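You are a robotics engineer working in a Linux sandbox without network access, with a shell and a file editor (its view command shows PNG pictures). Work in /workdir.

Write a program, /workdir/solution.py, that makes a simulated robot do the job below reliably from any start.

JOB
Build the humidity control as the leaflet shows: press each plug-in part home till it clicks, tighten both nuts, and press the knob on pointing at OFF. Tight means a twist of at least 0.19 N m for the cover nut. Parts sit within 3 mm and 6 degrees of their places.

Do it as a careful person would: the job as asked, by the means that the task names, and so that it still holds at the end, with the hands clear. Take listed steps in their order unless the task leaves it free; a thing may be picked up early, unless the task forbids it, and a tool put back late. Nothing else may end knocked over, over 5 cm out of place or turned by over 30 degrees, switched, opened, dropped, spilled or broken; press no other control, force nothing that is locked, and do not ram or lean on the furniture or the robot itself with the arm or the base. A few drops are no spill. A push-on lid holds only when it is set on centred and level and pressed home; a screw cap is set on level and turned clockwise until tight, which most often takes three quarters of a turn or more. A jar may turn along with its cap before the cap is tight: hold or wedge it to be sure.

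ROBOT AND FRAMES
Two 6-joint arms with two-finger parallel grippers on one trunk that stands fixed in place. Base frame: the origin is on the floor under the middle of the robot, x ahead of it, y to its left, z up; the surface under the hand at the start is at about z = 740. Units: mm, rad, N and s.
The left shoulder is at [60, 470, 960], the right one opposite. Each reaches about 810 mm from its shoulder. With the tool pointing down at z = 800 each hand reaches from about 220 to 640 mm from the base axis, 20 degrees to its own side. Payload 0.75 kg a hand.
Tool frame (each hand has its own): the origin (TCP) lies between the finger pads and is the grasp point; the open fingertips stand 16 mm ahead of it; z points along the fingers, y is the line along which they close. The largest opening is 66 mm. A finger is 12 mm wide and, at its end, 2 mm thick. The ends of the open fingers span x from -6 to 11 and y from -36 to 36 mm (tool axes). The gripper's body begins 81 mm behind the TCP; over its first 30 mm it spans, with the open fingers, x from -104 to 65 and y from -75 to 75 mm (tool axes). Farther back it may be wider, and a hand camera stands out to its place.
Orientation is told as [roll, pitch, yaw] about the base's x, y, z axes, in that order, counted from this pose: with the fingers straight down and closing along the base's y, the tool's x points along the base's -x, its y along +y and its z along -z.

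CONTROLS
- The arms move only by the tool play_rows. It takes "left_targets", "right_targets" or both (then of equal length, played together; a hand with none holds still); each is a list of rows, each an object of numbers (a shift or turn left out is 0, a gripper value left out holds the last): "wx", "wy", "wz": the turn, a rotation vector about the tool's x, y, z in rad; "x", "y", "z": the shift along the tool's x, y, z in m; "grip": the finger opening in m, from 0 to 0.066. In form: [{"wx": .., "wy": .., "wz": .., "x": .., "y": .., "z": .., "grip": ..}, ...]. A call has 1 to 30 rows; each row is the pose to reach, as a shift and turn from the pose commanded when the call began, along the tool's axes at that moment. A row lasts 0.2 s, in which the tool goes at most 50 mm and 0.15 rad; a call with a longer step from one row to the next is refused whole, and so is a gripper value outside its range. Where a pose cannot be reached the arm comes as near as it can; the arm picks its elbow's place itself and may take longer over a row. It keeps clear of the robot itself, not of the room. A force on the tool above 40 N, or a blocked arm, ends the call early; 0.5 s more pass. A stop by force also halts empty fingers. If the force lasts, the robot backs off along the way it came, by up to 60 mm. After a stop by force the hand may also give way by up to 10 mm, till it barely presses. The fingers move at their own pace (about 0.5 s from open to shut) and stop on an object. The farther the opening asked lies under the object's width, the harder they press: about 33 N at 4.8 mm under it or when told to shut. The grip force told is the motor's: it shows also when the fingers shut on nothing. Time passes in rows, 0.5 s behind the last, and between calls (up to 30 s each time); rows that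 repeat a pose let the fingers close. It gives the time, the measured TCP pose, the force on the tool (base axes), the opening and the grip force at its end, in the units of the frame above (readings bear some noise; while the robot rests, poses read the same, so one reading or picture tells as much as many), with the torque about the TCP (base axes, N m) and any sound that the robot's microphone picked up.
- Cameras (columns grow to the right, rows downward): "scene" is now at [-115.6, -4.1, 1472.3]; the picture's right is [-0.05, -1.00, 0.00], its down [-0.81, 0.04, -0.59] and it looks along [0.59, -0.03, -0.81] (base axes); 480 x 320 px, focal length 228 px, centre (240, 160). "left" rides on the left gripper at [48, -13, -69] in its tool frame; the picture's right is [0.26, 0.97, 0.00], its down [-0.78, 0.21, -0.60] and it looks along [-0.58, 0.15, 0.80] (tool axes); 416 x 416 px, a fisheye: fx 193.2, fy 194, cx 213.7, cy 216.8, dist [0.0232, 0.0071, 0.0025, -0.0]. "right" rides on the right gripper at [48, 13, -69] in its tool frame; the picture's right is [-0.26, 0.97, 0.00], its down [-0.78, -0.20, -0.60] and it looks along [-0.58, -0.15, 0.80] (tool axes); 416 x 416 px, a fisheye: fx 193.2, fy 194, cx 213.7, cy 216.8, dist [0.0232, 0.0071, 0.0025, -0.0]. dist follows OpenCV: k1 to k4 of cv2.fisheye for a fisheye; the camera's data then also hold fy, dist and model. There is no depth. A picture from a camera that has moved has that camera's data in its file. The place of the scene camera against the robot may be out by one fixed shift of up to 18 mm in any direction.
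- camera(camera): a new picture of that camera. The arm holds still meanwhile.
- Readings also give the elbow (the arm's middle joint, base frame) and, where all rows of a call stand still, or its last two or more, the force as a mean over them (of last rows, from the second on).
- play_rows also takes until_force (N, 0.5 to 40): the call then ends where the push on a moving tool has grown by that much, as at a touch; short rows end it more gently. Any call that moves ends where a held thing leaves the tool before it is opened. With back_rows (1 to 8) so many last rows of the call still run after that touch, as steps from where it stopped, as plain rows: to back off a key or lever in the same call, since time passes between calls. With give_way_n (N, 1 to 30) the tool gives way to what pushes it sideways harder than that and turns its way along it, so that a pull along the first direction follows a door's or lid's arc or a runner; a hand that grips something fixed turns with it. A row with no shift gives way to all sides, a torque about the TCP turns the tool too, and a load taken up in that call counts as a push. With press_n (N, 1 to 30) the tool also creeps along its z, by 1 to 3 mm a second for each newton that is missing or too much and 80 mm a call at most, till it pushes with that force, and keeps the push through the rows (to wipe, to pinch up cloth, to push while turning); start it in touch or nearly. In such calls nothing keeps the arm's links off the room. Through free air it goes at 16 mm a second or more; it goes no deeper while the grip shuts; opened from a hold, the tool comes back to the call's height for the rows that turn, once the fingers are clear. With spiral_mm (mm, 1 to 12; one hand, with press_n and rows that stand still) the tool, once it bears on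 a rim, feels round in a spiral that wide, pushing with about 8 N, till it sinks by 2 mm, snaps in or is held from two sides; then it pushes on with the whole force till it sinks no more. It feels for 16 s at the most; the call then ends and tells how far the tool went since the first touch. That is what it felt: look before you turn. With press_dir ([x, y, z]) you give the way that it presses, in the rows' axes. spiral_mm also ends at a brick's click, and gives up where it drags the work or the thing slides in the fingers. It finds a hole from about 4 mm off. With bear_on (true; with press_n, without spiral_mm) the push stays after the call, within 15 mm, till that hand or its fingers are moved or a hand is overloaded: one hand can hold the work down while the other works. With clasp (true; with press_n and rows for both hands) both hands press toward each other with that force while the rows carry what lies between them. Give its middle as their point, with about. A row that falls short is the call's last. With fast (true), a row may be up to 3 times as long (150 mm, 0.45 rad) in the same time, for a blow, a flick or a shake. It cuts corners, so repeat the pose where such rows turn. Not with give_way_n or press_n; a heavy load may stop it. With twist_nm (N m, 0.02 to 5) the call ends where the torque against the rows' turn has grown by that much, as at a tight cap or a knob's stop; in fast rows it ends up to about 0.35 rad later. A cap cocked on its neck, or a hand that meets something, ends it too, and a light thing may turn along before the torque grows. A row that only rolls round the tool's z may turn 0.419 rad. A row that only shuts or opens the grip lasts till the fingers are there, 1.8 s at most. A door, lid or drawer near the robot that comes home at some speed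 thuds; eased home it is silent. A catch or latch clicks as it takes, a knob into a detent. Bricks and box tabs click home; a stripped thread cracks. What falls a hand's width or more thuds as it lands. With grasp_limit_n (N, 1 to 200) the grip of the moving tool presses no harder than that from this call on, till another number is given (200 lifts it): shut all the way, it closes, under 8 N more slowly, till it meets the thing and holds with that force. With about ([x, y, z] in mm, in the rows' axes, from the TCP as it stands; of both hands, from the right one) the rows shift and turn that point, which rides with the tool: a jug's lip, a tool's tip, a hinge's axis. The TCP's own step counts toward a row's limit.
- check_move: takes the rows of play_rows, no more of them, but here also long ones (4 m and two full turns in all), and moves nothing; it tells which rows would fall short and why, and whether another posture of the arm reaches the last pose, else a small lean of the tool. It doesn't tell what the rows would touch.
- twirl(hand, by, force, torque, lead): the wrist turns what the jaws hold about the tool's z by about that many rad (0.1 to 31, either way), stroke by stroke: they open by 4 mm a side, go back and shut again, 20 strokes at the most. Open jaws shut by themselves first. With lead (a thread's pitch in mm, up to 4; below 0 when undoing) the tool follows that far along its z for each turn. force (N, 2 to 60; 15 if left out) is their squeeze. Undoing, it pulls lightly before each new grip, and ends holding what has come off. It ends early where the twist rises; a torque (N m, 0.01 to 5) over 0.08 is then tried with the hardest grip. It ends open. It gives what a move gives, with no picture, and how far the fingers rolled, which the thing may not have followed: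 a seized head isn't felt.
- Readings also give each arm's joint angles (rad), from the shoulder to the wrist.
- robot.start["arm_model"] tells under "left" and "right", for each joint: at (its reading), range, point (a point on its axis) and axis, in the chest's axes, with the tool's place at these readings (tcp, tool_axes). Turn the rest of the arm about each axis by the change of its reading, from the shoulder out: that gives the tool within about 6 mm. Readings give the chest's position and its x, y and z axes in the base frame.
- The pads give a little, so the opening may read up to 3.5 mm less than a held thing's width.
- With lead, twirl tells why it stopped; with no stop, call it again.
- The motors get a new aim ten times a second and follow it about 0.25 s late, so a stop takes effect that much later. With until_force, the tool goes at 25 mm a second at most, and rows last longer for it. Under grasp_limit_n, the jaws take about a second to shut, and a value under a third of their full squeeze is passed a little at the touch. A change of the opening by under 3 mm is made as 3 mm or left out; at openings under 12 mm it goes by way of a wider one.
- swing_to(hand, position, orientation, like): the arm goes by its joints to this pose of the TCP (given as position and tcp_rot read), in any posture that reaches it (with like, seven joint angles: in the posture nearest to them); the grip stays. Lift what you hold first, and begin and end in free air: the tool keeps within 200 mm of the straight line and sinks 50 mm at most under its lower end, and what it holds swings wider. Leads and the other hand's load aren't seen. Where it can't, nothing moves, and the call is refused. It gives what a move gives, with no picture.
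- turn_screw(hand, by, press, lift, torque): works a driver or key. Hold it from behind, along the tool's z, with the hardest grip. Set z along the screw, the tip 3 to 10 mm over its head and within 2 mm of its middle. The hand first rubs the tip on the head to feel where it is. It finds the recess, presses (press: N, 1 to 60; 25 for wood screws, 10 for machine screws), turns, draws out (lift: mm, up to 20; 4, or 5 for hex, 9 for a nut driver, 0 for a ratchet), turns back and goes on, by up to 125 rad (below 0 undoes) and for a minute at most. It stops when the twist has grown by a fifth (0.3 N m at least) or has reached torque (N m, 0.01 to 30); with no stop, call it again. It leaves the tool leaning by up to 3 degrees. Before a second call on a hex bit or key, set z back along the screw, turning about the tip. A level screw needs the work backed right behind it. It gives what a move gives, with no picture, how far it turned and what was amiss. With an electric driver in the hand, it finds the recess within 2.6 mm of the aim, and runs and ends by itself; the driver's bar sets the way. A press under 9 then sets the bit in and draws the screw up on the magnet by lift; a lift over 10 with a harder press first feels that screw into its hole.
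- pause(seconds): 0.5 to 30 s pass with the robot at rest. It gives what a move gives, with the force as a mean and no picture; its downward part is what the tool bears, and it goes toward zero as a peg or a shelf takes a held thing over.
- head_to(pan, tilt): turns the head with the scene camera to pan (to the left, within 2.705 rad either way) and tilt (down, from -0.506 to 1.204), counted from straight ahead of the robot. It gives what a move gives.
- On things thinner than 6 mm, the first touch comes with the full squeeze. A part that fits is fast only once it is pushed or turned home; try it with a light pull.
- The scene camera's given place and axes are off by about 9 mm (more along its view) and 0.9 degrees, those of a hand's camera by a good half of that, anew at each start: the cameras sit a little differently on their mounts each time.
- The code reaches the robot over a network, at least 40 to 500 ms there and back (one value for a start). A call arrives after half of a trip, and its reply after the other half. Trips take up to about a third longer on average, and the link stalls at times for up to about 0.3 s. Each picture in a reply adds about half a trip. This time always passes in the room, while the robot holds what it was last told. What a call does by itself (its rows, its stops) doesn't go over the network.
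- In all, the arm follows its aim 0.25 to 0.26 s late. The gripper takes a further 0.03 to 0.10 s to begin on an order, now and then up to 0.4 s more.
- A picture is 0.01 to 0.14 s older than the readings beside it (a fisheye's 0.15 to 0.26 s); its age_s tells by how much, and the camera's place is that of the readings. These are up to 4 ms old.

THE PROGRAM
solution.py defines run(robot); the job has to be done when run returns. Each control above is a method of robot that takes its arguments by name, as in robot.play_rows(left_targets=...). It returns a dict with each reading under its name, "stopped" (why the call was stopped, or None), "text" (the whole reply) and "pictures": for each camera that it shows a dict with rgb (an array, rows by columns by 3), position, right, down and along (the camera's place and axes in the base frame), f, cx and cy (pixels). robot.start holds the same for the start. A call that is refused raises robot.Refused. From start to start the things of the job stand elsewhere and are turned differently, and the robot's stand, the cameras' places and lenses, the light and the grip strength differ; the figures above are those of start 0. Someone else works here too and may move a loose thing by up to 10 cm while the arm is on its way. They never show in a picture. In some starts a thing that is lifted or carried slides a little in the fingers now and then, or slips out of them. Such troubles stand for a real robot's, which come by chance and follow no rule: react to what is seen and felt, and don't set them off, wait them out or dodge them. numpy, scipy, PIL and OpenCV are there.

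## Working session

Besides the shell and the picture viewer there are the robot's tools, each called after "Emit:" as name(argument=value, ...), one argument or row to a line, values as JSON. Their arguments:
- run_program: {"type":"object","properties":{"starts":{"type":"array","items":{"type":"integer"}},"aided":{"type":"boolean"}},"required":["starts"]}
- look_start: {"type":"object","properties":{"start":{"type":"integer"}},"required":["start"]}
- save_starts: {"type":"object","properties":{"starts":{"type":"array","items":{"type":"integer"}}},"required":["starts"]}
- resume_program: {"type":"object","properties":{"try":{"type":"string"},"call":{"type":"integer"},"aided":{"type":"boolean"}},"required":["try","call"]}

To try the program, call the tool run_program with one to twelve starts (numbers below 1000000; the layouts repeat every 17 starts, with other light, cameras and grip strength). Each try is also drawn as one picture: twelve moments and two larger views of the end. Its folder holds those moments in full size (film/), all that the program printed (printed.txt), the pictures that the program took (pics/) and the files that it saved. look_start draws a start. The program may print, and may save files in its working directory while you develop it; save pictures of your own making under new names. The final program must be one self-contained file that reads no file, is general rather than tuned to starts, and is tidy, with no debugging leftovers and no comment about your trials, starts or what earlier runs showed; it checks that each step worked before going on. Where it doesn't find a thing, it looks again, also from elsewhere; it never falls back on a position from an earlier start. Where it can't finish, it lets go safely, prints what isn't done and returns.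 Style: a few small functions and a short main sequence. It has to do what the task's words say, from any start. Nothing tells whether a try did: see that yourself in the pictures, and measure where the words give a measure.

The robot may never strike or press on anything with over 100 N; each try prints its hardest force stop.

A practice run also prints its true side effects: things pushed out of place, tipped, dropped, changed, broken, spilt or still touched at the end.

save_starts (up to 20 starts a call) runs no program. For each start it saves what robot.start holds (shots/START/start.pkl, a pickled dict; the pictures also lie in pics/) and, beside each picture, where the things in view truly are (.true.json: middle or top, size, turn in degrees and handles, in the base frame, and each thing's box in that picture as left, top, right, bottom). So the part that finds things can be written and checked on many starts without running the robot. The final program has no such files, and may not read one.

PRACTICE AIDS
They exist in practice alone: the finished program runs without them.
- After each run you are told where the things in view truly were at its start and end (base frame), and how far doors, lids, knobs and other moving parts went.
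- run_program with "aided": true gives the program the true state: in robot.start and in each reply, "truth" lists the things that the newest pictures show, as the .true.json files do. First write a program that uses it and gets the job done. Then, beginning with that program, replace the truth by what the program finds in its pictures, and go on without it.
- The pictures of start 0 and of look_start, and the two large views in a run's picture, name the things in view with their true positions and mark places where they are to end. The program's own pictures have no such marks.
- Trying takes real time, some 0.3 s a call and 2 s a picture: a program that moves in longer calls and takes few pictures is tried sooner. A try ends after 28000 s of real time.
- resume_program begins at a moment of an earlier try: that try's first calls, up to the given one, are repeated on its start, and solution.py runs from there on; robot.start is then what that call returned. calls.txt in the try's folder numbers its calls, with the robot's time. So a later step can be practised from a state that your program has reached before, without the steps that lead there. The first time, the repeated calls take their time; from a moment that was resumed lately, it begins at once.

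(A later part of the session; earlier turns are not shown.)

Emit:
run_program(
  starts=[1020,1021,1023,1025,1026,1027,1028,1029,1031,1033,1034,1036],
  aided=false,
)

```text
start 1020: the program ran to its end; ended at 4243 s after 2561 calls; force stops 0; side effects: none; picture: runs/076_start1020/film.png
truly, at the start (base frame, mm): circuit board middle [540.0, 295.0, 796.0], turned -90.0 degrees; control cover middle [599.0, -290.0, 781.0], turned 6.0 degrees; plug-in relay middle [330.0, 274.0, 763.0], turned 74.0 degrees; plug-in relay middle [403.0, 250.0, 763.0], turned 20.0 degrees; purple fuse middle [375.0, 185.0, 764.0], turned -90.0 degrees; red fuse middle [416.0, 403.0, 756.0], turned 2.0 degrees; humidity sensor middle [392.0, -7.0, 759.0], turned -146.0 degrees; green terminal plug middle [320.0, -180.0, 758.0], turned -120.0 degrees; orange terminal plug middle [340.0, -30.0, 758.0], turned 19.0 degrees; blue terminal plug middle [409.0, -249.0, 758.0], turned -117.0 degrees; grey terminal plug middle [404.0, -98.0, 758.0], turned 60.0 degrees; cover nut middle [424.0, -318.0, 758.0], turned 8.0 degrees; cover nut middle [276.0, -300.0, 746.0], turned 165.0 degrees; control knob middle [358.0, 70.0, 762.0], turned -96.0 degrees; control kit board middle [470.0, 40.0, 750.0], turned -90.0 degrees; control case middle [515.0, 40.0, 787.0], turned -90.0 degrees
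truly, at the end (base frame, mm): circuit board middle [520.0, 45.0, 800.0], turned -90.0 degrees; control cover middle [520.0, 45.0, 791.0], turned -90.0 degrees; cover nut middle [520.0, 131.0, 817.0], turned -91.0 degrees; control knob middle [363.0, 75.0, 762.0], turned -96.0 degrees
circuit board: done
red fuse: done
purple fuse: the purple fuse slid in the fingers
purple fuse: the purple fuse slid in the fingers
purple fuse: done
sensor: done
first relay: done
second relay: done
green plug: the green plug slid in the fingers
green plug: the green plug slid in the fingers
green plug: the green plug slid in the fingers
green plug: the green plug slid in the fingers
green plug: done
orange plug: done
blue plug: done
grey plug: done
cover: done
left nut: done
right nut: the right nut did not get tight
right nut: the right nut did not get tight
right nut: the right nut did not get tight
right nut: the right nut did not get tight
right nut: the right nut did not get tight
right nut: the right nut did not get tight
right nut: the fingers missed the nut
right nut: the right nut did not get tight
right nut: the right nut did not get tight
right nut: the right nut did not get tight
Not done: right nut, knob

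start 1021: the program ran to its end; ended at 1906 s after 1181 calls; force stops 0; side effects: none; picture: runs/076_start1021/film.png
truly, at the start (base frame, mm): circuit board middle [540.0, 245.0, 796.0], turned -90.0 degrees; control cover middle [560.0, -345.0, 782.0], turned 4.0 degrees; plug-in relay middle [333.0, 289.0, 763.0], turned 163.0 degrees; plug-in relay middle [448.0, 144.0, 763.0], turned -54.0 degrees; purple fuse middle [355.0, 101.0, 756.0], turned 122.0 degrees; red fuse middle [348.0, -87.0, 756.0], turned -67.0 degrees; humidity sensor middle [411.0, 52.0, 759.0], turned -135.0 degrees; green terminal plug middle [337.0, -196.0, 758.0], turned -154.0 degrees; orange terminal plug middle [300.0, -7.0, 753.0], turned 49.0 degrees; blue terminal plug middle [331.0, -279.0, 758.0], turned 139.0 degrees; grey terminal plug middle [404.0, -83.0, 758.0], turned -112.0 degrees; cover nut middle [415.0, -335.0, 758.0], turned -90.0 degrees; cover nut middle [362.0, -379.0, 758.0], turned 21.0 degrees; control knob middle [375.0, -10.0, 762.0], turned -20.0 degrees; control kit board middle [470.0, -10.0, 750.0], turned -90.0 degrees; control case middle [515.0, -10.0, 787.0], turned -90.0 degrees
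truly, at the end (base frame, mm): circuit board middle [515.0, -11.0, 800.0], turned -90.0 degrees; control cover middle [515.0, -10.0, 791.0], turned -90.0 degrees; cover nut middle [515.0, 76.0, 817.0], turned -81.0 degrees; control knob middle [515.0, -11.0, 834.0], turned -89.0 degrees
circuit board: done
red fuse: done
purple fuse: done
sensor: done
first relay: done
second relay: the second relay is not where it was
second relay: done
green plug: done
orange plug: done
blue plug: done
grey plug: done
cover: done
left nut: the left nut did not go in
left nut: done
right nut: done
knob: done
The humidity control is built.

start 1023: the program ran to its end; ended at 3063 s after 2157 calls; force stops 0; side effects: none; picture: runs/076_start1023/film.png
truly, at the start (base frame, mm): circuit board middle [590.0, 245.0, 796.0], turned -90.0 degrees; control cover middle [590.0, -265.0, 783.0], turned -90.0 degrees; plug-in relay middle [452.0, 342.0, 763.0], turned -38.0 degrees; plug-in relay middle [604.0, 119.0, 763.0], turned 63.0 degrees; purple fuse middle [425.0, 135.0, 764.0], turned -90.0 degrees; red fuse middle [371.0, -40.0, 756.0], turned 89.0 degrees; humidity sensor middle [533.0, 120.0, 759.0], turned 131.0 degrees; green terminal plug middle [361.0, -199.0, 758.0], turned -76.0 degrees; orange terminal plug middle [367.0, -92.0, 758.0], turned 134.0 degrees; blue terminal plug middle [363.0, -360.0, 758.0], turned 89.0 degrees; grey terminal plug middle [425.0, -150.0, 765.0], turned -90.0 degrees; cover nut middle [482.0, -342.0, 758.0], turned -69.0 degrees; cover nut middle [436.0, -401.0, 749.0], turned 34.0 degrees; control knob middle [451.0, 23.0, 762.0], turned 171.0 degrees; control kit board middle [520.0, -10.0, 750.0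], turned -90.0 degrees; control case middle [565.0, -10.0, 787.0], turned -90.0 degrees
truly, at the end (base frame, mm): control cover middle [566.0, -10.0, 791.0], turned -90.0 degrees; cover nut middle [566.0, -96.0, 817.0], turned 161.0 degrees; cover nut middle [566.0, 76.0, 817.0], turned 81.0 degrees; control knob middle [565.0, -9.0, 834.0], turned -90.0 degrees
circuit board: done
red fuse: done
purple fuse: done
sensor: done
first relay: the first relay slid in the fingers
first relay: done
second relay: the second relay slid in the fingers
second relay: done
green plug: done
orange plug: done
blue plug: done
grey plug: done
cover: done
left nut: the left nut did not go in
left nut: the left nut did not go in
left nut: the left nut did not go in
left nut: the left nut did not go in
left nut: the left nut did not go in
left nut: the left nut did not go in
left nut: the left nut slid in the fingers
left nut: the left nut slid in the fingers
left nut: the left arm fell short
left nut: done
right nut: done
knob: done
The humidity control is built.

start 1025: the program ran to its end; ended at 1969 s after 971 calls; force stops 0; side effects: none; picture: runs/076_start1025/film.png
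truly, at the start (base frame, mm): circuit board middle [590.0, 245.0, 796.0], turned -90.0 degrees; control cover middle [613.0, -366.0, 782.0], turned 160.0 degrees; plug-in relay middle [464.0, 283.0, 763.0], turned 63.0 degrees; plug-in relay middle [329.0, 239.0, 754.0], turned 173.0 degrees; purple fuse middle [410.0, 104.0, 756.0], turned -159.0 degrees; red fuse middle [616.0, 119.0, 756.0], turned 19.0 degrees; humidity sensor middle [467.0, 87.0, 759.0], turned 30.0 degrees; green terminal plug middle [350.0, -171.0, 753.0], turned -169.0 degrees; orange terminal plug middle [425.0, -90.0, 765.0], turned -90.0 degrees; blue terminal plug middle [399.0, -246.0, 758.0], turned 145.0 degrees; grey terminal plug middle [425.0, -150.0, 765.0], turned -90.0 degrees; cover nut middle [465.0, -335.0, 758.0], turned -90.0 degrees; cover nut middle [418.0, -365.0, 758.0], turned 75.0 degrees; control knob middle [443.0, 22.0, 762.0], turned 106.0 degrees; control kit board middle [520.0, -10.0, 750.0], turned -90.0 degrees; control case middle [565.0, -10.0, 787.0], turned -90.0 degrees
truly, at the end (base frame, mm): circuit board middle [549.0, -174.0, 804.0], turned -125.0 degrees; control cover middle [614.0, -382.0, 781.0], turned 169.0 degrees; plug-in relay middle [501.0, -299.0, 769.0], turned -111.0 degrees; plug-in relay middle [576.0, -198.0, 789.0], turned -124.0 degrees; humidity sensor middle [518.0, -210.0, 787.0], turned 55.0 degrees; green terminal plug middle [347.0, -171.0, 753.0], turned -173.0 degrees; orange terminal plug middle [425.0, -90.0, 765.0], turned -90.0 degrees; blue terminal plug middle [398.0, -246.0, 758.0], turned 145.0 degrees; grey terminal plug middle [425.0, -150.0, 765.0], turned -90.0 degrees; cover nut middle [465.0, -335.0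, 758.0], turned -90.0 degrees; cover nut middle [418.0, -365.0, 758.0], turned 75.0 degrees; control knob middle [443.0, 22.0, 762.0], turned 106.0 degrees
circuit board: done
red fuse: done
purple fuse: done
sensor: the sensor is not where it was
sensor: done
first relay: done
second relay: the second relay did not click
second relay: the second relay did not click
second relay: the second relay slid in the fingers
second relay: the right arm was stopped: stopped in row 13 (right hand): the held thing left the tool; the commanded pose is now the measured one
second relay: the second relay is not where it was
second relay: the second relay is not where it was
second relay: the second relay is not where it was
second relay: the second relay is not where it was
second relay: the second relay is not where it was
second relay: the second relay is not where it was
Not done: second relay, green plug, orange plug, blue plug, grey plug, cover, left nut, right nut, knob

start 1026: the program ran to its end; ended at 1753 s after 1106 calls; force stops 0; side effects: none; picture: runs/076_start1026/film.png
truly, at the start (base frame, mm): circuit board middle [540.0, 295.0, 796.0], turned -90.0 degrees; control cover middle [564.0, -245.0, 783.0], turned 88.0 degrees; plug-in relay middle [428.0, 451.0, 754.0], turned 80.0 degrees; plug-in relay middle [452.0, 204.0, 763.0], turned 77.0 degrees; purple fuse middle [355.0, 170.0, 756.0], turned 1.0 degrees; red fuse middle [293.0, 239.0, 744.0], turned 50.0 degrees; humidity sensor middle [409.0, -14.0, 759.0], turned 36.0 degrees; green terminal plug middle [314.0, -168.0, 758.0], turned 180.0 degrees; orange terminal plug middle [342.0, -55.0, 758.0], turned -47.0 degrees; blue terminal plug middle [313.0, -208.0,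 758.0], turned -98.0 degrees; grey terminal plug middle [375.0, -100.0, 765.0], turned -90.0 degrees; cover nut middle [404.0, -315.0, 758.0], turned 28.0 degrees; cover nut middle [359.0, -250.0, 758.0], turned 149.0 degrees; control knob middle [375.0, 40.0, 762.0], turned -20.0 degrees; control kit board middle [470.0, 40.0, 750.0], turned -90.0 degrees; control case middle [515.0, 40.0, 787.0], turned -90.0 degrees
truly, at the end (base frame, mm): control cover middle [515.0, 40.0, 791.0], turned -90.0 degrees; cover nut middle [515.0, 126.0, 817.0], turned 25.0 degrees; cover nut middle [515.0, -46.0, 817.0], turned -124.0 degrees; control knob middle [516.0, 40.0, 834.0], turned -91.0 degrees
circuit board: done
red fuse: done
purple fuse: done
sensor: done
first relay: done
second relay: the right arm was stopped: stopped in row 2 (right hand): the held thing left the tool; the commanded pose is now the measured one
second relay: done
green plug: done
orange plug: done
blue plug: done
grey plug: done
cover: the right arm was stopped: stopped in row 6 (right hand): the held thing left the tool; the commanded pose is now the measured one
cover: the cover slid in the fingers
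cover: done
left nut: the right arm was stopped: stopped in row 6 (right hand): the held thing left the tool; the commanded pose is now the measured one
left nut: done
right nut: done
knob: done
The humidity control is built.

start 1027: the program ran to its end; ended at 1863 s after 1155 calls; force stops 0; side effects: none; picture: runs/076_start1027/film.png
truly, at the start (base frame, mm): circuit board middle [590.0, 295.0, 796.0], turned -90.0 degrees; control cover middle [620.0, -240.0, 783.0], turned 86.0 degrees; plug-in relay middle [370.0, 448.0, 757.0], turned 80.0 degrees; plug-in relay middle [496.0, 368.0, 763.0], turned -71.0 degrees; purple fuse middle [416.0, 157.0, 756.0], turned 99.0 degrees; humidity sensor middle [455.0, 86.0, 759.0], turned 158.0 degrees; green terminal plug middle [372.0, -176.0, 758.0], turned -66.0 degrees; orange terminal plug middle [352.0, -25.0, 754.0], turned 54.0 degrees; blue terminal plug middle [393.0, -231.0, 758.0], turned 107.0 degrees; grey terminal plug middle [374.0, -93.0, 758.0], turned -102.0 degrees; cover nut middle [470.0, -250.0, 758.0], turned 91.0 degrees; cover nut middle [355.0, -358.0, 747.0], turned -90.0 degrees; control knob middle [446.0, 20.0, 762.0], turned -85.0 degrees; control kit board middle [520.0, 40.0, 750.0], turned -90.0 degrees; control case middle [565.0, 40.0, 787.0], turned -90.0 degrees
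truly, at the end (base frame, mm): control cover middle [566.0, 40.0, 791.0], turned -90.0 degrees; cover nut middle [566.0, -46.0, 817.0], turned 109.0 degrees; cover nut middle [566.0, 126.0, 817.0], turned -12.0 degrees; control knob middle [565.0, 41.0, 834.0], turned -89.0 degrees
circuit board: done
red fuse: done
purple fuse: done
sensor: done
first relay: done
second relay: done
green plug: done
orange plug: done
blue plug: done
grey plug: done
cover: done
left nut: the left nut is not where it was
left nut: the left arm fell short
left nut: done
right nut: done
knob: done
The humidity control is built.

start 1028: the program ran to its end; ended at 1689 s after 989 calls; force stops 0; side effects: none; picture: runs/076_start1028/film.png
truly, at the start (base frame, mm): circuit board middle [540.0, 195.0, 796.0], turned -90.0 degrees; control cover middle [526.0, -391.0, 783.0], turned 94.0 degrees; plug-in relay middle [413.0, 163.0, 763.0], turned -70.0 degrees; plug-in relay middle [331.0, 53.0, 763.0], turned 56.0 degrees; purple fuse middle [375.0, 85.0, 764.0], turned -90.0 degrees; red fuse middle [642.0, 200.0, 750.0], turned 24.0 degrees; humidity sensor middle [411.0, 41.0, 759.0], turned 115.0 degrees; green terminal plug middle [321.0, -239.0, 758.0], turned -80.0 degrees; orange terminal plug middle [399.0, -156.0, 758.0], turned -101.0 degrees; blue terminal plug middle [313.0, -330.0, 758.0], turned 33.0 degrees; grey terminal plug middle [375.0, -200.0, 765.0], turned -90.0 degrees; cover nut middle [415.0, -385.0, 758.0], turned -90.0 degrees; cover nut middle [304.0, -451.0, 752.0], turned 116.0 degrees; control knob middle [398.0, -55.0, 762.0], turned -54.0 degrees; control kit board middle [470.0, -60.0, 750.0], turned -90.0 degrees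; control case middle [515.0, -60.0, 787.0], turned -90.0 degrees
truly, at the end (base frame, mm): circuit board middle [516.0, -61.0, 800.0], turned -90.0 degrees; control cover middle [516.0, -61.0, 791.0], turned -90.0 degrees; cover nut middle [516.0, 25.0, 817.0], turned 143.0 degrees; control knob middle [516.0, -61.0, 834.0], turned -93.0 degrees
circuit board: done
red fuse: done
purple fuse: done
sensor: done
first relay: done
second relay: done
green plug: done
orange plug: done
blue plug: done
grey plug: the grey plug slid in the fingers
grey plug: done
cover: done
left nut: done
right nut: done
knob: done
The humidity control is built.

start 1029: the program ran to its end; ended at 2210 s after 1440 calls; force stops 1, the hardest at 41 N; side effects: none; picture: runs/076_start1029/film.png
truly, at the start (base frame, mm): circuit board middle [540.0, 295.0, 796.0], turned -90.0 degrees; control cover middle [555.0, -228.0, 783.0], turned 2.0 degrees; plug-in relay middle [420.0, 406.0, 763.0], turned 19.0 degrees; plug-in relay middle [428.0, 245.0, 763.0], turned -111.0 degrees; purple fuse middle [426.0, 54.0, 756.0], turned 89.0 degrees; red fuse middle [344.0, 377.0, 756.0], turned 84.0 degrees; humidity sensor middle [356.0, 161.0, 759.0], turned 45.0 degrees; green terminal plug middle [316.0, -157.0, 758.0], turned 73.0 degrees; orange terminal plug middle [343.0, -46.0, 758.0], turned -15.0 degrees; blue terminal plug middle [321.0, -258.0, 758.0], turned -12.0 degrees; grey terminal plug middle [400.0, -109.0, 758.0], turned 177.0 degrees; cover nut middle [311.0, -314.0, 758.0], turned -155.0 degrees; control knob middle [365.0, 17.0, 762.0], turned 101.0 degrees; control kit board middle [470.0, 40.0, 750.0], turned -90.0 degrees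; control case middle [515.0, 40.0, 787.0], turned -90.0 degrees
truly, at the end (base frame, mm): control cover middle [515.0, 40.0, 791.0], turned -90.0 degrees; cover nut middle [516.0, 126.0, 817.0], turned 108.0 degrees; cover nut middle [515.0, -46.0, 817.0], turned -121.0 degrees; control knob middle [515.0, 40.0, 834.0], turned -91.0 degrees
circuit board: done
red fuse: done
purple fuse: done
sensor: done
first relay: done
second relay: done
green plug: done
orange plug: the orange plug did not click
orange plug: the orange plug did not click
orange plug: done
blue plug: done
grey plug: the grey plug slipped out
grey plug: done
cover: done
left nut: done
right nut: the right arm was stopped: stopped in row 4 (right hand): the held thing left the tool; the commanded pose is now the measured one
right nut: done
knob: done
The humidity control is built.

start 1031: the program ran to its end; ended at 1956 s after 1187 calls; force stops 0; side effects: none; picture: runs/076_start1031/film.png
truly, at the start (base frame, mm): circuit board middle [590.0, 245.0, 796.0], turned -90.0 degrees; control cover middle [590.0, -265.0, 783.0], turned -90.0 degrees; plug-in relay middle [461.0, 198.0, 763.0], turned 10.0 degrees; plug-in relay middle [376.0, 146.0, 763.0], turned -90.0 degrees; purple fuse middle [475.0, 138.0, 756.0], turned 67.0 degrees; red fuse middle [494.0, 292.0, 756.0], turned 96.0 degrees; humidity sensor middle [448.0, 40.0, 759.0], turned -128.0 degrees; green terminal plug middle [362.0, -229.0, 758.0], turned 138.0 degrees; orange terminal plug middle [375.0, -100.0, 758.0], turned 46.0 degrees; blue terminal plug middle [338.0, -311.0, 753.0], turned -81.0 degrees; grey terminal plug middle [451.0, -124.0, 758.0], turned -95.0 degrees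; cover nut middle [478.0, -346.0, 758.0], turned 116.0 degrees; cover nut middle [420.0, -353.0, 758.0], turned 165.0 degrees; control knob middle [446.0, -3.0, 762.0], turned -24.0 degrees; control kit board middle [520.0, -10.0, 750.0], turned -90.0 degrees; control case middle [565.0, -10.0, 787.0], turned -90.0 degrees
truly, at the end (base frame, mm): control cover middle [565.0, -9.0, 791.0], turned -90.0 degrees; cover nut middle [565.0, -95.0, 817.0], turned 119.0 degrees; cover nut middle [565.0, 77.0, 817.0], turned 100.0 degrees; control knob middle [565.0, -9.0, 834.0], turned -90.0 degrees
circuit board: done
red fuse: done
purple fuse: done
sensor: done
first relay: done
second relay: done
green plug: done
orange plug: done
blue plug: done
grey plug: done
cover: done
left nut: done
right nut: the right arm fell short
right nut: done
knob: done
The humidity control is built.

start 1033: the program ran to its end; ended at 1653 s after 991 calls; force stops 0; side effects: none; picture: runs/076_start1033/film.png
truly, at the start (base frame, mm): circuit board middle [540.0, 295.0, 796.0], turned -90.0 degrees; control cover middle [547.0, -241.0, 783.0], turned 93.0 degrees; plug-in relay middle [296.0, 361.0, 756.0], turned -180.0 degrees; plug-in relay middle [325.0, 274.0, 763.0], turned 114.0 degrees; purple fuse middle [405.0, 180.0, 756.0], turned -110.0 degrees; red fuse middle [340.0, 121.0, 756.0], turned 169.0 degrees; humidity sensor middle [382.0, 61.0, 759.0], turned -163.0 degrees; green terminal plug middle [300.0, -150.0, 754.0], turned -65.0 degrees; orange terminal plug middle [324.0, -16.0, 758.0], turned -48.0 degrees; blue terminal plug middle [348.0, -242.0, 758.0], turned 19.0 degrees; grey terminal plug middle [312.0, -82.0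, 758.0], turned 128.0 degrees; cover nut middle [413.0, -313.0, 758.0], turned 94.0 degrees; cover nut middle [327.0, -310.0, 758.0], turned 58.0 degrees; control knob middle [388.0, 12.0, 762.0], turned -21.0 degrees; control kit board middle [470.0, 40.0, 750.0], turned -90.0 degrees; control case middle [515.0, 40.0, 787.0], turned -90.0 degrees
truly, at the end (base frame, mm): control cover middle [515.0, 39.0, 791.0], turned -90.0 degrees; cover nut middle [516.0, 125.0, 817.0], turned 0.0 degrees; cover nut middle [515.0, -47.0, 817.0], turned 144.0 degrees; control knob middle [516.0, 39.0, 834.0], turned -91.0 degrees
circuit board: done
red fuse: done
purple fuse: done
sensor: done
first relay: done
second relay: done
green plug: the green plug slid in the fingers
green plug: the green plug is not where it was
green plug: done
orange plug: done
blue plug: done
grey plug: done
cover: done
left nut: done
right nut: done
knob: done
The humidity control is built.

start 1034: the program ran to its end; ended at 1238 s after 629 calls; force stops 4, the hardest at 47 N; side effects: none; picture: runs/076_start1034/film.png
truly, at the start (base frame, mm): circuit board middle [540.0, 295.0, 796.0], turned -90.0 degrees; control cover middle [556.0, -290.0, 783.0], turned -64.0 degrees; plug-in relay middle [620.0, 161.0, 763.0], turned -31.0 degrees; plug-in relay middle [320.0, 127.0, 763.0], turned -175.0 degrees; purple fuse middle [455.0, 168.0, 756.0], turned 129.0 degrees; red fuse middle [418.0, 274.0, 756.0], turned 17.0 degrees; humidity sensor middle [417.0, 141.0, 759.0], turned 22.0 degrees; green terminal plug middle [334.0, -132.0, 758.0], turned -124.0 degrees; orange terminal plug middle [346.0, -85.0, 758.0], turned -99.0 degrees; blue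 terminal plug middle [333.0, -207.0, 758.0], turned 24.0 degrees; grey terminal plug middle [375.0, -100.0, 765.0], turned -90.0 degrees; cover nut middle [414.0, -350.0, 749.0], turned -178.0 degrees; cover nut middle [324.0, -277.0, 758.0], turned 169.0 degrees; control knob middle [381.0, 9.0, 762.0], turned 1.0 degrees; control kit board middle [470.0, 40.0, 750.0], turned -90.0 degrees; control case middle [515.0, 40.0, 787.0], turned -90.0 degrees
truly, at the end (base frame, mm): circuit board middle [534.0, 40.0, 834.0], turned -90.0 degrees; control cover middle [556.0, -290.0, 783.0], turned -64.0 degrees; plug-in relay middle [414.0, -284.0, 769.0], turned -130.0 degrees; plug-in relay middle [556.0, 35.0, 802.0], turned 89.0 degrees; purple fuse middle [521.0, 100.0, 818.0], turned 89.0 degrees; red fuse middle [521.0, 70.0, 818.0], turned 89.0 degrees; humidity sensor middle [522.0, -8.0, 823.0], turned 90.0 degrees; green terminal plug middle [334.0, -132.0, 758.0], turned -124.0 degrees; orange terminal plug middle [346.0, -86.0, 758.0], turned -99.0 degrees; blue terminal plug middle [333.0, -207.0, 758.0], turned 24.0 degrees; grey terminal plug middle [375.0, -100.0, 765.0], turned -90.0 degrees; cover nut middle [414.0, -355.0, 747.0], turned -178.0 degrees; cover nut middle [324.0, -277.0, 758.0], turned 169.0 degrees; control knob middle [381.0, 9.0, 762.0], turned 1.0 degrees
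circuit board: done
red fuse: done
purple fuse: done
sensor: done
first relay: done
second relay: the second relay did not click
second relay: the second relay is not where it was
second relay: the right arm was stopped: stopped in row 7 (right hand): the force on the tool passed its limit at 40 N (the readings are from after the stop); the commanded pose is now the measured one
second relay: the right arm was stopped: stopped in row 5 (right hand): the force on the tool passed its limit at 45 N (the readings are from after the stop); the commanded pose is now the measured one
second relay: the right arm was stopped: stopped in row 6 (right hand): the force on the tool passed its limit at 47 N (the readings are from after the stop); the commanded pose is now the measured one
second relay: the right arm was stopped: stopped in row 5 (right hand): the force on the tool passed its limit at 45 N (the readings are from after the stop); the commanded pose is now the measured one
second relay: the second relay slid in the fingers
second relay: the second relay slid in the fingers
second relay: the second relay slid in the fingers
second relay: the second relay slid in the fingers
Not done: second relay, green plug, orange plug, blue plug, grey plug, cover, left nut, right nut, knob

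start 1036: the program ran to its end; ended at 1510 s after 951 calls; force stops 0; side effects: none; picture: runs/076_start1036/film.png
truly, at the start (base frame, mm): circuit board middle [540.0, 195.0, 796.0], turned -90.0 degrees; control cover middle [566.0, -323.0, 783.0], turned 86.0 degrees; plug-in relay middle [332.0, 187.0, 763.0], turned 33.0 degrees; plug-in relay middle [381.0, 296.0, 763.0], turned 3.0 degrees; purple fuse middle [428.0, -60.0, 756.0], turned -59.0 degrees; red fuse middle [437.0, 272.0, 756.0], turned 157.0 degrees; humidity sensor middle [403.0, 64.0, 759.0], turned -81.0 degrees; green terminal plug middle [318.0, -285.0, 758.0], turned -13.0 degrees; orange terminal plug middle [326.0, -128.0, 758.0], turned 66.0 degrees; blue terminal plug middle [400.0, -309.0, 758.0], turned -97.0 degrees; grey terminal plug middle [335.0, -241.0, 758.0], turned -91.0 degrees; cover nut middle [438.0, -453.0, 747.0], turned 100.0 degrees; cover nut middle [297.0, -385.0, 749.0], turned 0.0 degrees; control knob middle [375.0, -60.0, 762.0], turned -20.0 degrees; control kit board middle [470.0, -60.0, 750.0], turned -90.0 degrees; control case middle [515.0, -60.0, 787.0], turned -90.0 degrees
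truly, at the end (base frame, mm): circuit board middle [515.0, -61.0, 800.0], turned -90.0 degrees; control cover middle [515.0, -61.0, 791.0], turned -90.0 degrees; cover nut middle [515.0, 25.0, 817.0], turned -172.0 degrees; control knob middle [515.0, -61.0, 834.0], turned -92.0 degrees
circuit board: done
red fuse: done
purple fuse: done
sensor: done
first relay: done
second relay: done
green plug: done
orange plug: done
blue plug: done
grey plug: the right arm fell short
grey plug: done
cover: done
left nut: done
right nut: done
knob: done
The humidity control is built.
```

```bash
cd /workdir; ls dev; cat dev/sheet2.py; cat runs/076_start1034/printed.txt; head -5 runs/076_start1034/calls.txt; wc -l runs/076_start1034/calls.txt; ls runs/076_start1034
```

```text
S.pkl
V5.pkl
W7.pkl
__pycache__
cal.pkl
colours.pkl
ed.py
ev.sh
fin.py
fing.pkl
fing2.pkl
from.txt
h.py
k.py
kit.pkl
lg.sh
loc.pkl
m.py
mg.py
n.py
pcbP.pkl
pf.py
pl.py
poses7.pkl
poses_0.pkl
poses_1.pkl
poses_10.pkl
poses_11.pkl
poses_12.pkl
poses_13.pkl
poses_14.pkl
poses_15.pkl
poses_16.pkl
poses_2.pkl
poses_3.pkl
poses_4.pkl
poses_5.pkl
poses_6.pkl
poses_7.pkl
poses_8.pkl
poses_9.pkl
pp.py
pr.py
sheet2.py
st.sh
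t1.py
t10.py
t11.py
t12.py
t13.py
t14.py
t15.py
t16.py
t17.py
t18.py
t19.py
t2.py
t20.py
t21.py
t22.py
t23.py
t24.py
t25.py
t26.py
t27.py
t28.py
t29.py
t3.py
t30.py
t31.py
t32.py
t33.py
t34.py
t35.py
t36.py
t37.py
t38.py
t39.py
t4.py
t40.py
t41.py
t42.py
t43.py
t44.py
t45.py
t46.py
t47.py
t48.py
t49.py
t5.py
t50.py
t51.py
t52.py
t53.py
t54.py
t55.py
t56.py
t57.py
t58.py
t6.py
t60.py
t61.py
t62.py
t63.py
t64.py
t65.py
t66.py
t67.py
t7.py
t70.py
t71.py
t72.py
t73.py
t74.py
t75.py
t76.py
t8.py
t9.py
t90.py
t91.py
t92.py
t93.py
t94.py
t95.py
u.py
x1.py
x10.py
x11.py
x12.py
x13.py
x14.py
x15.py
x16.py
x17.py
x18.py
x19.py
x2.py
x20.py
x21.py
x22.py
x23.py
x24.py
x25.py
x26.py
x27.py
x28.py
x29.py
x3.py
x30.py
x31.py
x32.py
x33.py
x34.py
x35.py
x36.py
x37.py
x38.py
x39.py
x4.py
x40.py
x41.py
x42.py
x43.py
x44.py
x45.py
x5.py
x6.py
x7.py
x8.py
x9.py
import sys,glob,cv2,json,numpy as np
from u import *
d,lo,hi=sys.argv[1],int(sys.argv[2]),int(sys.argv[3]); cols=int(sys.argv[4]) if len(sys.argv)>4 else 6; sz=1560//cols
fs=sorted(glob.glob(f'/workdir/runs/{d}/pics/*.png'),key=lambda f:int(f.split('/')[-1].split('_')[0]))
ims=[label(cv2.resize(cv2.imread(f)[20:320,63:363,::-1],(sz,sz),interpolation=cv2.INTER_AREA),f.split('/')[-1][:-4]) for f in fs if lo<=int(f.split('/')[-1].split('_')[0])<=hi and 'scene' not in f]
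print(len(ims)); save('a',grid(ims,cols))
circuit board: done
red fuse: done
purple fuse: done
sensor: done
first relay: done
second relay: the second relay did not click
second relay: the second relay is not where it was
second relay: the right arm was stopped: stopped in row 7 (right hand): the force on the tool passed its limit at 40 N (the readings are from after the stop); the commanded pose is now the measured one
second relay: the right arm was stopped: stopped in row 5 (right hand): the force on the tool passed its limit at 45 N (the readings are from after the stop); the commanded pose is now the measured one
second relay: the right arm was stopped: stopped in row 6 (right hand): the force on the tool passed its limit at 47 N (the readings are from after the stop); the commanded pose is now the measured one
second relay: the right arm was stopped: stopped in row 5 (right hand): the force on the tool passed its limit at 45 N (the readings are from after the stop); the commanded pose is now the measured one
second relay: the second relay slid in the fingers
second relay: the second relay slid in the fingers
second relay: the second relay slid in the fingers
second relay: the second relay slid in the fingers
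Not done: second relay, green plug, orange plug, blue plug, grey plug, cover, left nut, right nut, knob
1 1.8 s swing_to
2 3.1 s swing_to
3 7.8 s play_rows
4 10.5 s play_rows
5 11.4 s play_rows
629 runs/076_start1034/calls.txt
calls.txt
film
film.png
pics
printed.txt
solution.py
```

```bash
cd /workdir; cat src/e_arm.py
```

```text
# ---------------------------------------------------------------- moving an arm

class Setback(Exception):
    """A step did not go as planned."""


class Arm:
    """One arm. Its joints are soft and stick, so each is aimed past its goal."""

    def __init__(self, robot, name, kit):
        self.robot, self.name, self.sign = robot, name, 1 if name == "right" else -1
        self.heard = ""
        self.read(robot.start)
        self.seat = inverse(forward(self.sign, self.joints)) @ View(robot.start["pictures"][name]).camera
        self.model = Calibration(self.sign, inverse(kit), self.seat)
        self.hand, self.drift = Hand(self.seat[:3, 3]), np.eye(4)
        self.aim = self.joints
        self.load = self.hold = self.first_hold = self.width = None

    @property
    def tool(self):
        return self.drift @ self.model.tool(self.joints)

    @property
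    def shoulder(self):
        return apply(self.model.base, (60, -470 * self.sign, 960))

    def joints_for(self, tools):
        return self.model.joints(inverse(self.drift) @ tools)

    def read(self, reply):
        self.reply, self.opening = reply, reply[self.name + "_opening"]
        self.heard += reply.get("heard", "")
        self.force = np.array(reply.get(self.name + "_mean force", reply[self.name + "_contact_force"]))
        self.twist = reply[self.name + "_wrist_torque"][2]
        self.joints = np.delete(reply[self.name + "_joint angles"], 2)
        axes = Rotation.from_euler("xyz", reply[self.name + "_tcp_rot"]).as_matrix() * (-1, 1, -1)
        self.refine(pose(reply[self.name + "_position"], axes), 0.0005)

    def order(self, control, **arguments):
        try:
            self.read(control(**arguments))
        except self.robot.Refused as refusal:
            raise Setback(f"the {self.name} arm refused: {refusal}") from None

    def refine(self, tool, joint_error):
        """Sharpen the coarse joint readings with the reading of the tool's pose."""
        slopes = jacobian(self.sign, self.joints)
        pulls = slopes.T @ spread(0.1, 0.07)
        miss = difference(tool, forward(self.sign, self.joints))
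        self.joints = self.joints + np.linalg.solve(pulls @ slopes + np.eye(6) / joint_error ** 2, pulls @ miss)

    def play(self, aims, grips=None, **options):
        """Play rows of aimed joint angles, each with a finger opening if grips are given."""
        for first in range(0, len(aims), 30):
            batch = np.array(aims[first:first + 30])
            steps = inverse(forward(self.sign, self.aim)) @ forward(self.sign, batch)
            table = np.c_[steps[:, :3, 3] / 1000, turn_vector(steps[:, :3, :3])]
            if grips is not None:
                table = np.c_[table, np.clip(np.broadcast_to(grips, len(aims))[first:first + 30], 0, 66) / 1000]
            rows = [dict(zip(("x", "y", "z", "wx", "wy", "wz", "grip"), row)) for row in table.tolist()]
            self.order(self.robot.play_rows, **{self.name + "_targets": rows}, **options)
            self.aim = batch[-1]
            if self.reply["stopped"]:
                self.aim = self.joints
                raise Setback(f"the {self.name} arm was stopped: {self.reply['stopped']}")
            if "out of reach" in self.reply["text"]:
                self.resume()
                raise Setback(f"the {self.name} arm fell short")

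    def between(self, start, end, pace):
        """Joint angles up to the end, so that the tool goes at most pace mm, or 1/300 of that in rad, a row."""
        tools = forward(self.sign, np.linspace(start, end, 21))
        mm, degrees = distance(tools[1:], tools[:-1])
        count = int(np.ceil(20 * max(mm.max(), 300 * np.radians(degrees.max()), 1e-6) / pace))
        return list(np.linspace(start, end, count + 1)[1:])

    def strain(self, joints, force):
        """How far the joints give when the load is pushed straight down with that force."""
        slopes = jacobian(self.sign, joints)
        lever = forward(self.sign, joints)[:3, :3] @ self.hold[:3, 3]
        return -force * (slopes[2] + np.cross(lever, Z) @ slopes[3:]) / 1000 / STIFFNESS

    def leads(self, joints):
        """How far the aim has to lie ahead of each joint, at the least, to move it backward and forward."""
        out = np.hypot(*(forward(self.sign, joints)[:2, 3] - (60, -470 * self.sign))) / 700
        friction = np.array([[-3, -36 * out, -11, -3, -6, -3], [2, -10 * out, -4, 2, 0, 2]]) / 1000
        return friction + (self.strain(joints, -self.load.weight) if self.load else 0)

    def sweep(self, route, pace=36, grip=None, **options):
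        """Go briskly through a list of joint angles."""
        aims = [self.aim] + [np.minimum(joints + self.leads(joints).mean(0), HIGHEST - 0.002) for joints in route]
        self.play([row for a, b in zip(aims, aims[1:]) for row in self.between(a, b, pace)], grip, **options)

    def resume(self):
        """Aim the arm at where it is, by its joints, so that its aim is known exactly again."""
        aim = np.minimum(self.joints + self.leads(self.joints).mean(0), HIGHEST - 0.002)
        tool = forward(self.sign, aim)
        angles = Rotation.from_matrix(tool[:3, :3] * (-1, 1, -1)).as_euler("xyz")
        self.order(self.robot.swing_to, hand=self.name, position=tool[:3, 3].tolist(), orientation=angles.tolist(),
                   like=np.insert(aim, 2, 0).tolist())
        self.aim = aim

    def way_to(self, tool):
        """The joint motion toward a pose nearby; small errors are left to the joints that stick least."""
        size = np.abs(difference(tool, self.tool) * (1, 1, 1, 200, 200, 200)).max()
        damping, way = np.diag(((0.002 + 0.003 * size) * np.array([1, 1, 0.7, 2, 2, 2])) ** -2), np.zeros(6)
        base_axes = np.kron(np.eye(2), self.model.base[:3, :3])
        for _ in range(3):
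            slopes = base_axes @ jacobian(self.sign, self.joints + way + self.model.offsets)
            pulls = slopes.T @ spread((0.25, 0.25, 0.6), 0.4)
            miss = difference(tool, self.drift @ self.model.tool(self.joints + way))
            way = way + np.linalg.solve(pulls @ slopes + damping, pulls @ miss - damping @ way)
        return way

    def step(self, tool, pace=4, grip=None):
        """Go slowly to a pose nearby."""
        way, lead = self.way_to(tool), self.aim - self.joints
        if slack(self.joints + way) < -0.1:
            raise Setback(f"the {self.name} arm cannot reach there")
        behind, ahead = self.leads(self.joints)
        lead = np.select([way < -0.001, way > 0.001], [np.minimum(lead, behind), np.maximum(lead, ahead)], lead)
        aims = np.minimum(self.between(self.joints + lead, self.joints + way + lead, pace), HIGHEST - 0.002)
        self.play(self.between(self.aim, aims[0], 30) + list(aims[1:]), grip)

    def settle(self, tool, within=1.0, tries=4, leeway=1):
        """Step to a pose till it is within so many mm and degrees, and in height within leeway times as many mm.
        Returns whether it came close."""
        for steps in range(tries + 3):
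            miss = difference(tool, self.tool) * (1, 1, 1 / leeway, 57, 57, 57)
            error = np.linalg.norm(miss.reshape(2, 3), axis=1).max() / within
            blocked = steps and miss[2] < 0 and self.force[2] > 14
            if error < (1 if steps < tries else 2.5) or blocked or steps == tries + 2:
                return error < 2.5
            self.step(tool)

    def push(self, force, tool=None):
        """Push the load straight down with that force, from where it is or from a pose of the tool nearby."""
        way = self.strain(self.joints, force) + (0 if tool is None else self.way_to(tool))
        leads = self.leads(self.joints)
        lead = np.select([way < -0.005, way > 0.005], leads, leads.mean(0))
        aim = np.minimum(self.joints + way + lead, HIGHEST - 0.002)
        self.play(self.between(self.aim, aim, 4 if 0 < force < 5 else 10) + [aim] * 4)

    def pull_out(self):
        """Lift the load by the depth of a pocket, giving way sideways where it binds. Returns whether it came up."""
        clear = self.tool[2, 3] + FOOT + 1
        for _ in range(6):
            level = self.tool[2, 3]
            self.step(shifted(self.tool, 4.5 * Z))
            for _ in range(3):
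                if self.tool[2, 3] < level + 2 and np.hypot(*self.force[:2]) > 5:
                    relief = 0.5 * self.force[:2] @ jacobian(self.sign, self.joints)[:2] / 1000 / STIFFNESS
                    self.play([np.minimum(self.aim + relief, HIGHEST - 0.002)] * 3)
            if self.tool[2, 3] > clear:
                return True
        return False

    def seek(self, width):
        """Bear down lightly and feel round for a hole."""
        down = -forward(self.sign, self.aim)[2, :3]
        with contextlib.suppress(Setback):
            self.play([self.aim] * 3, press_n=8, press_dir=down.tolist(), spiral_mm=width)
        self.resume()

    def grip(self, opening, force=200):
        self.play([self.aim] * 2, opening, grasp_limit_n=force)
```

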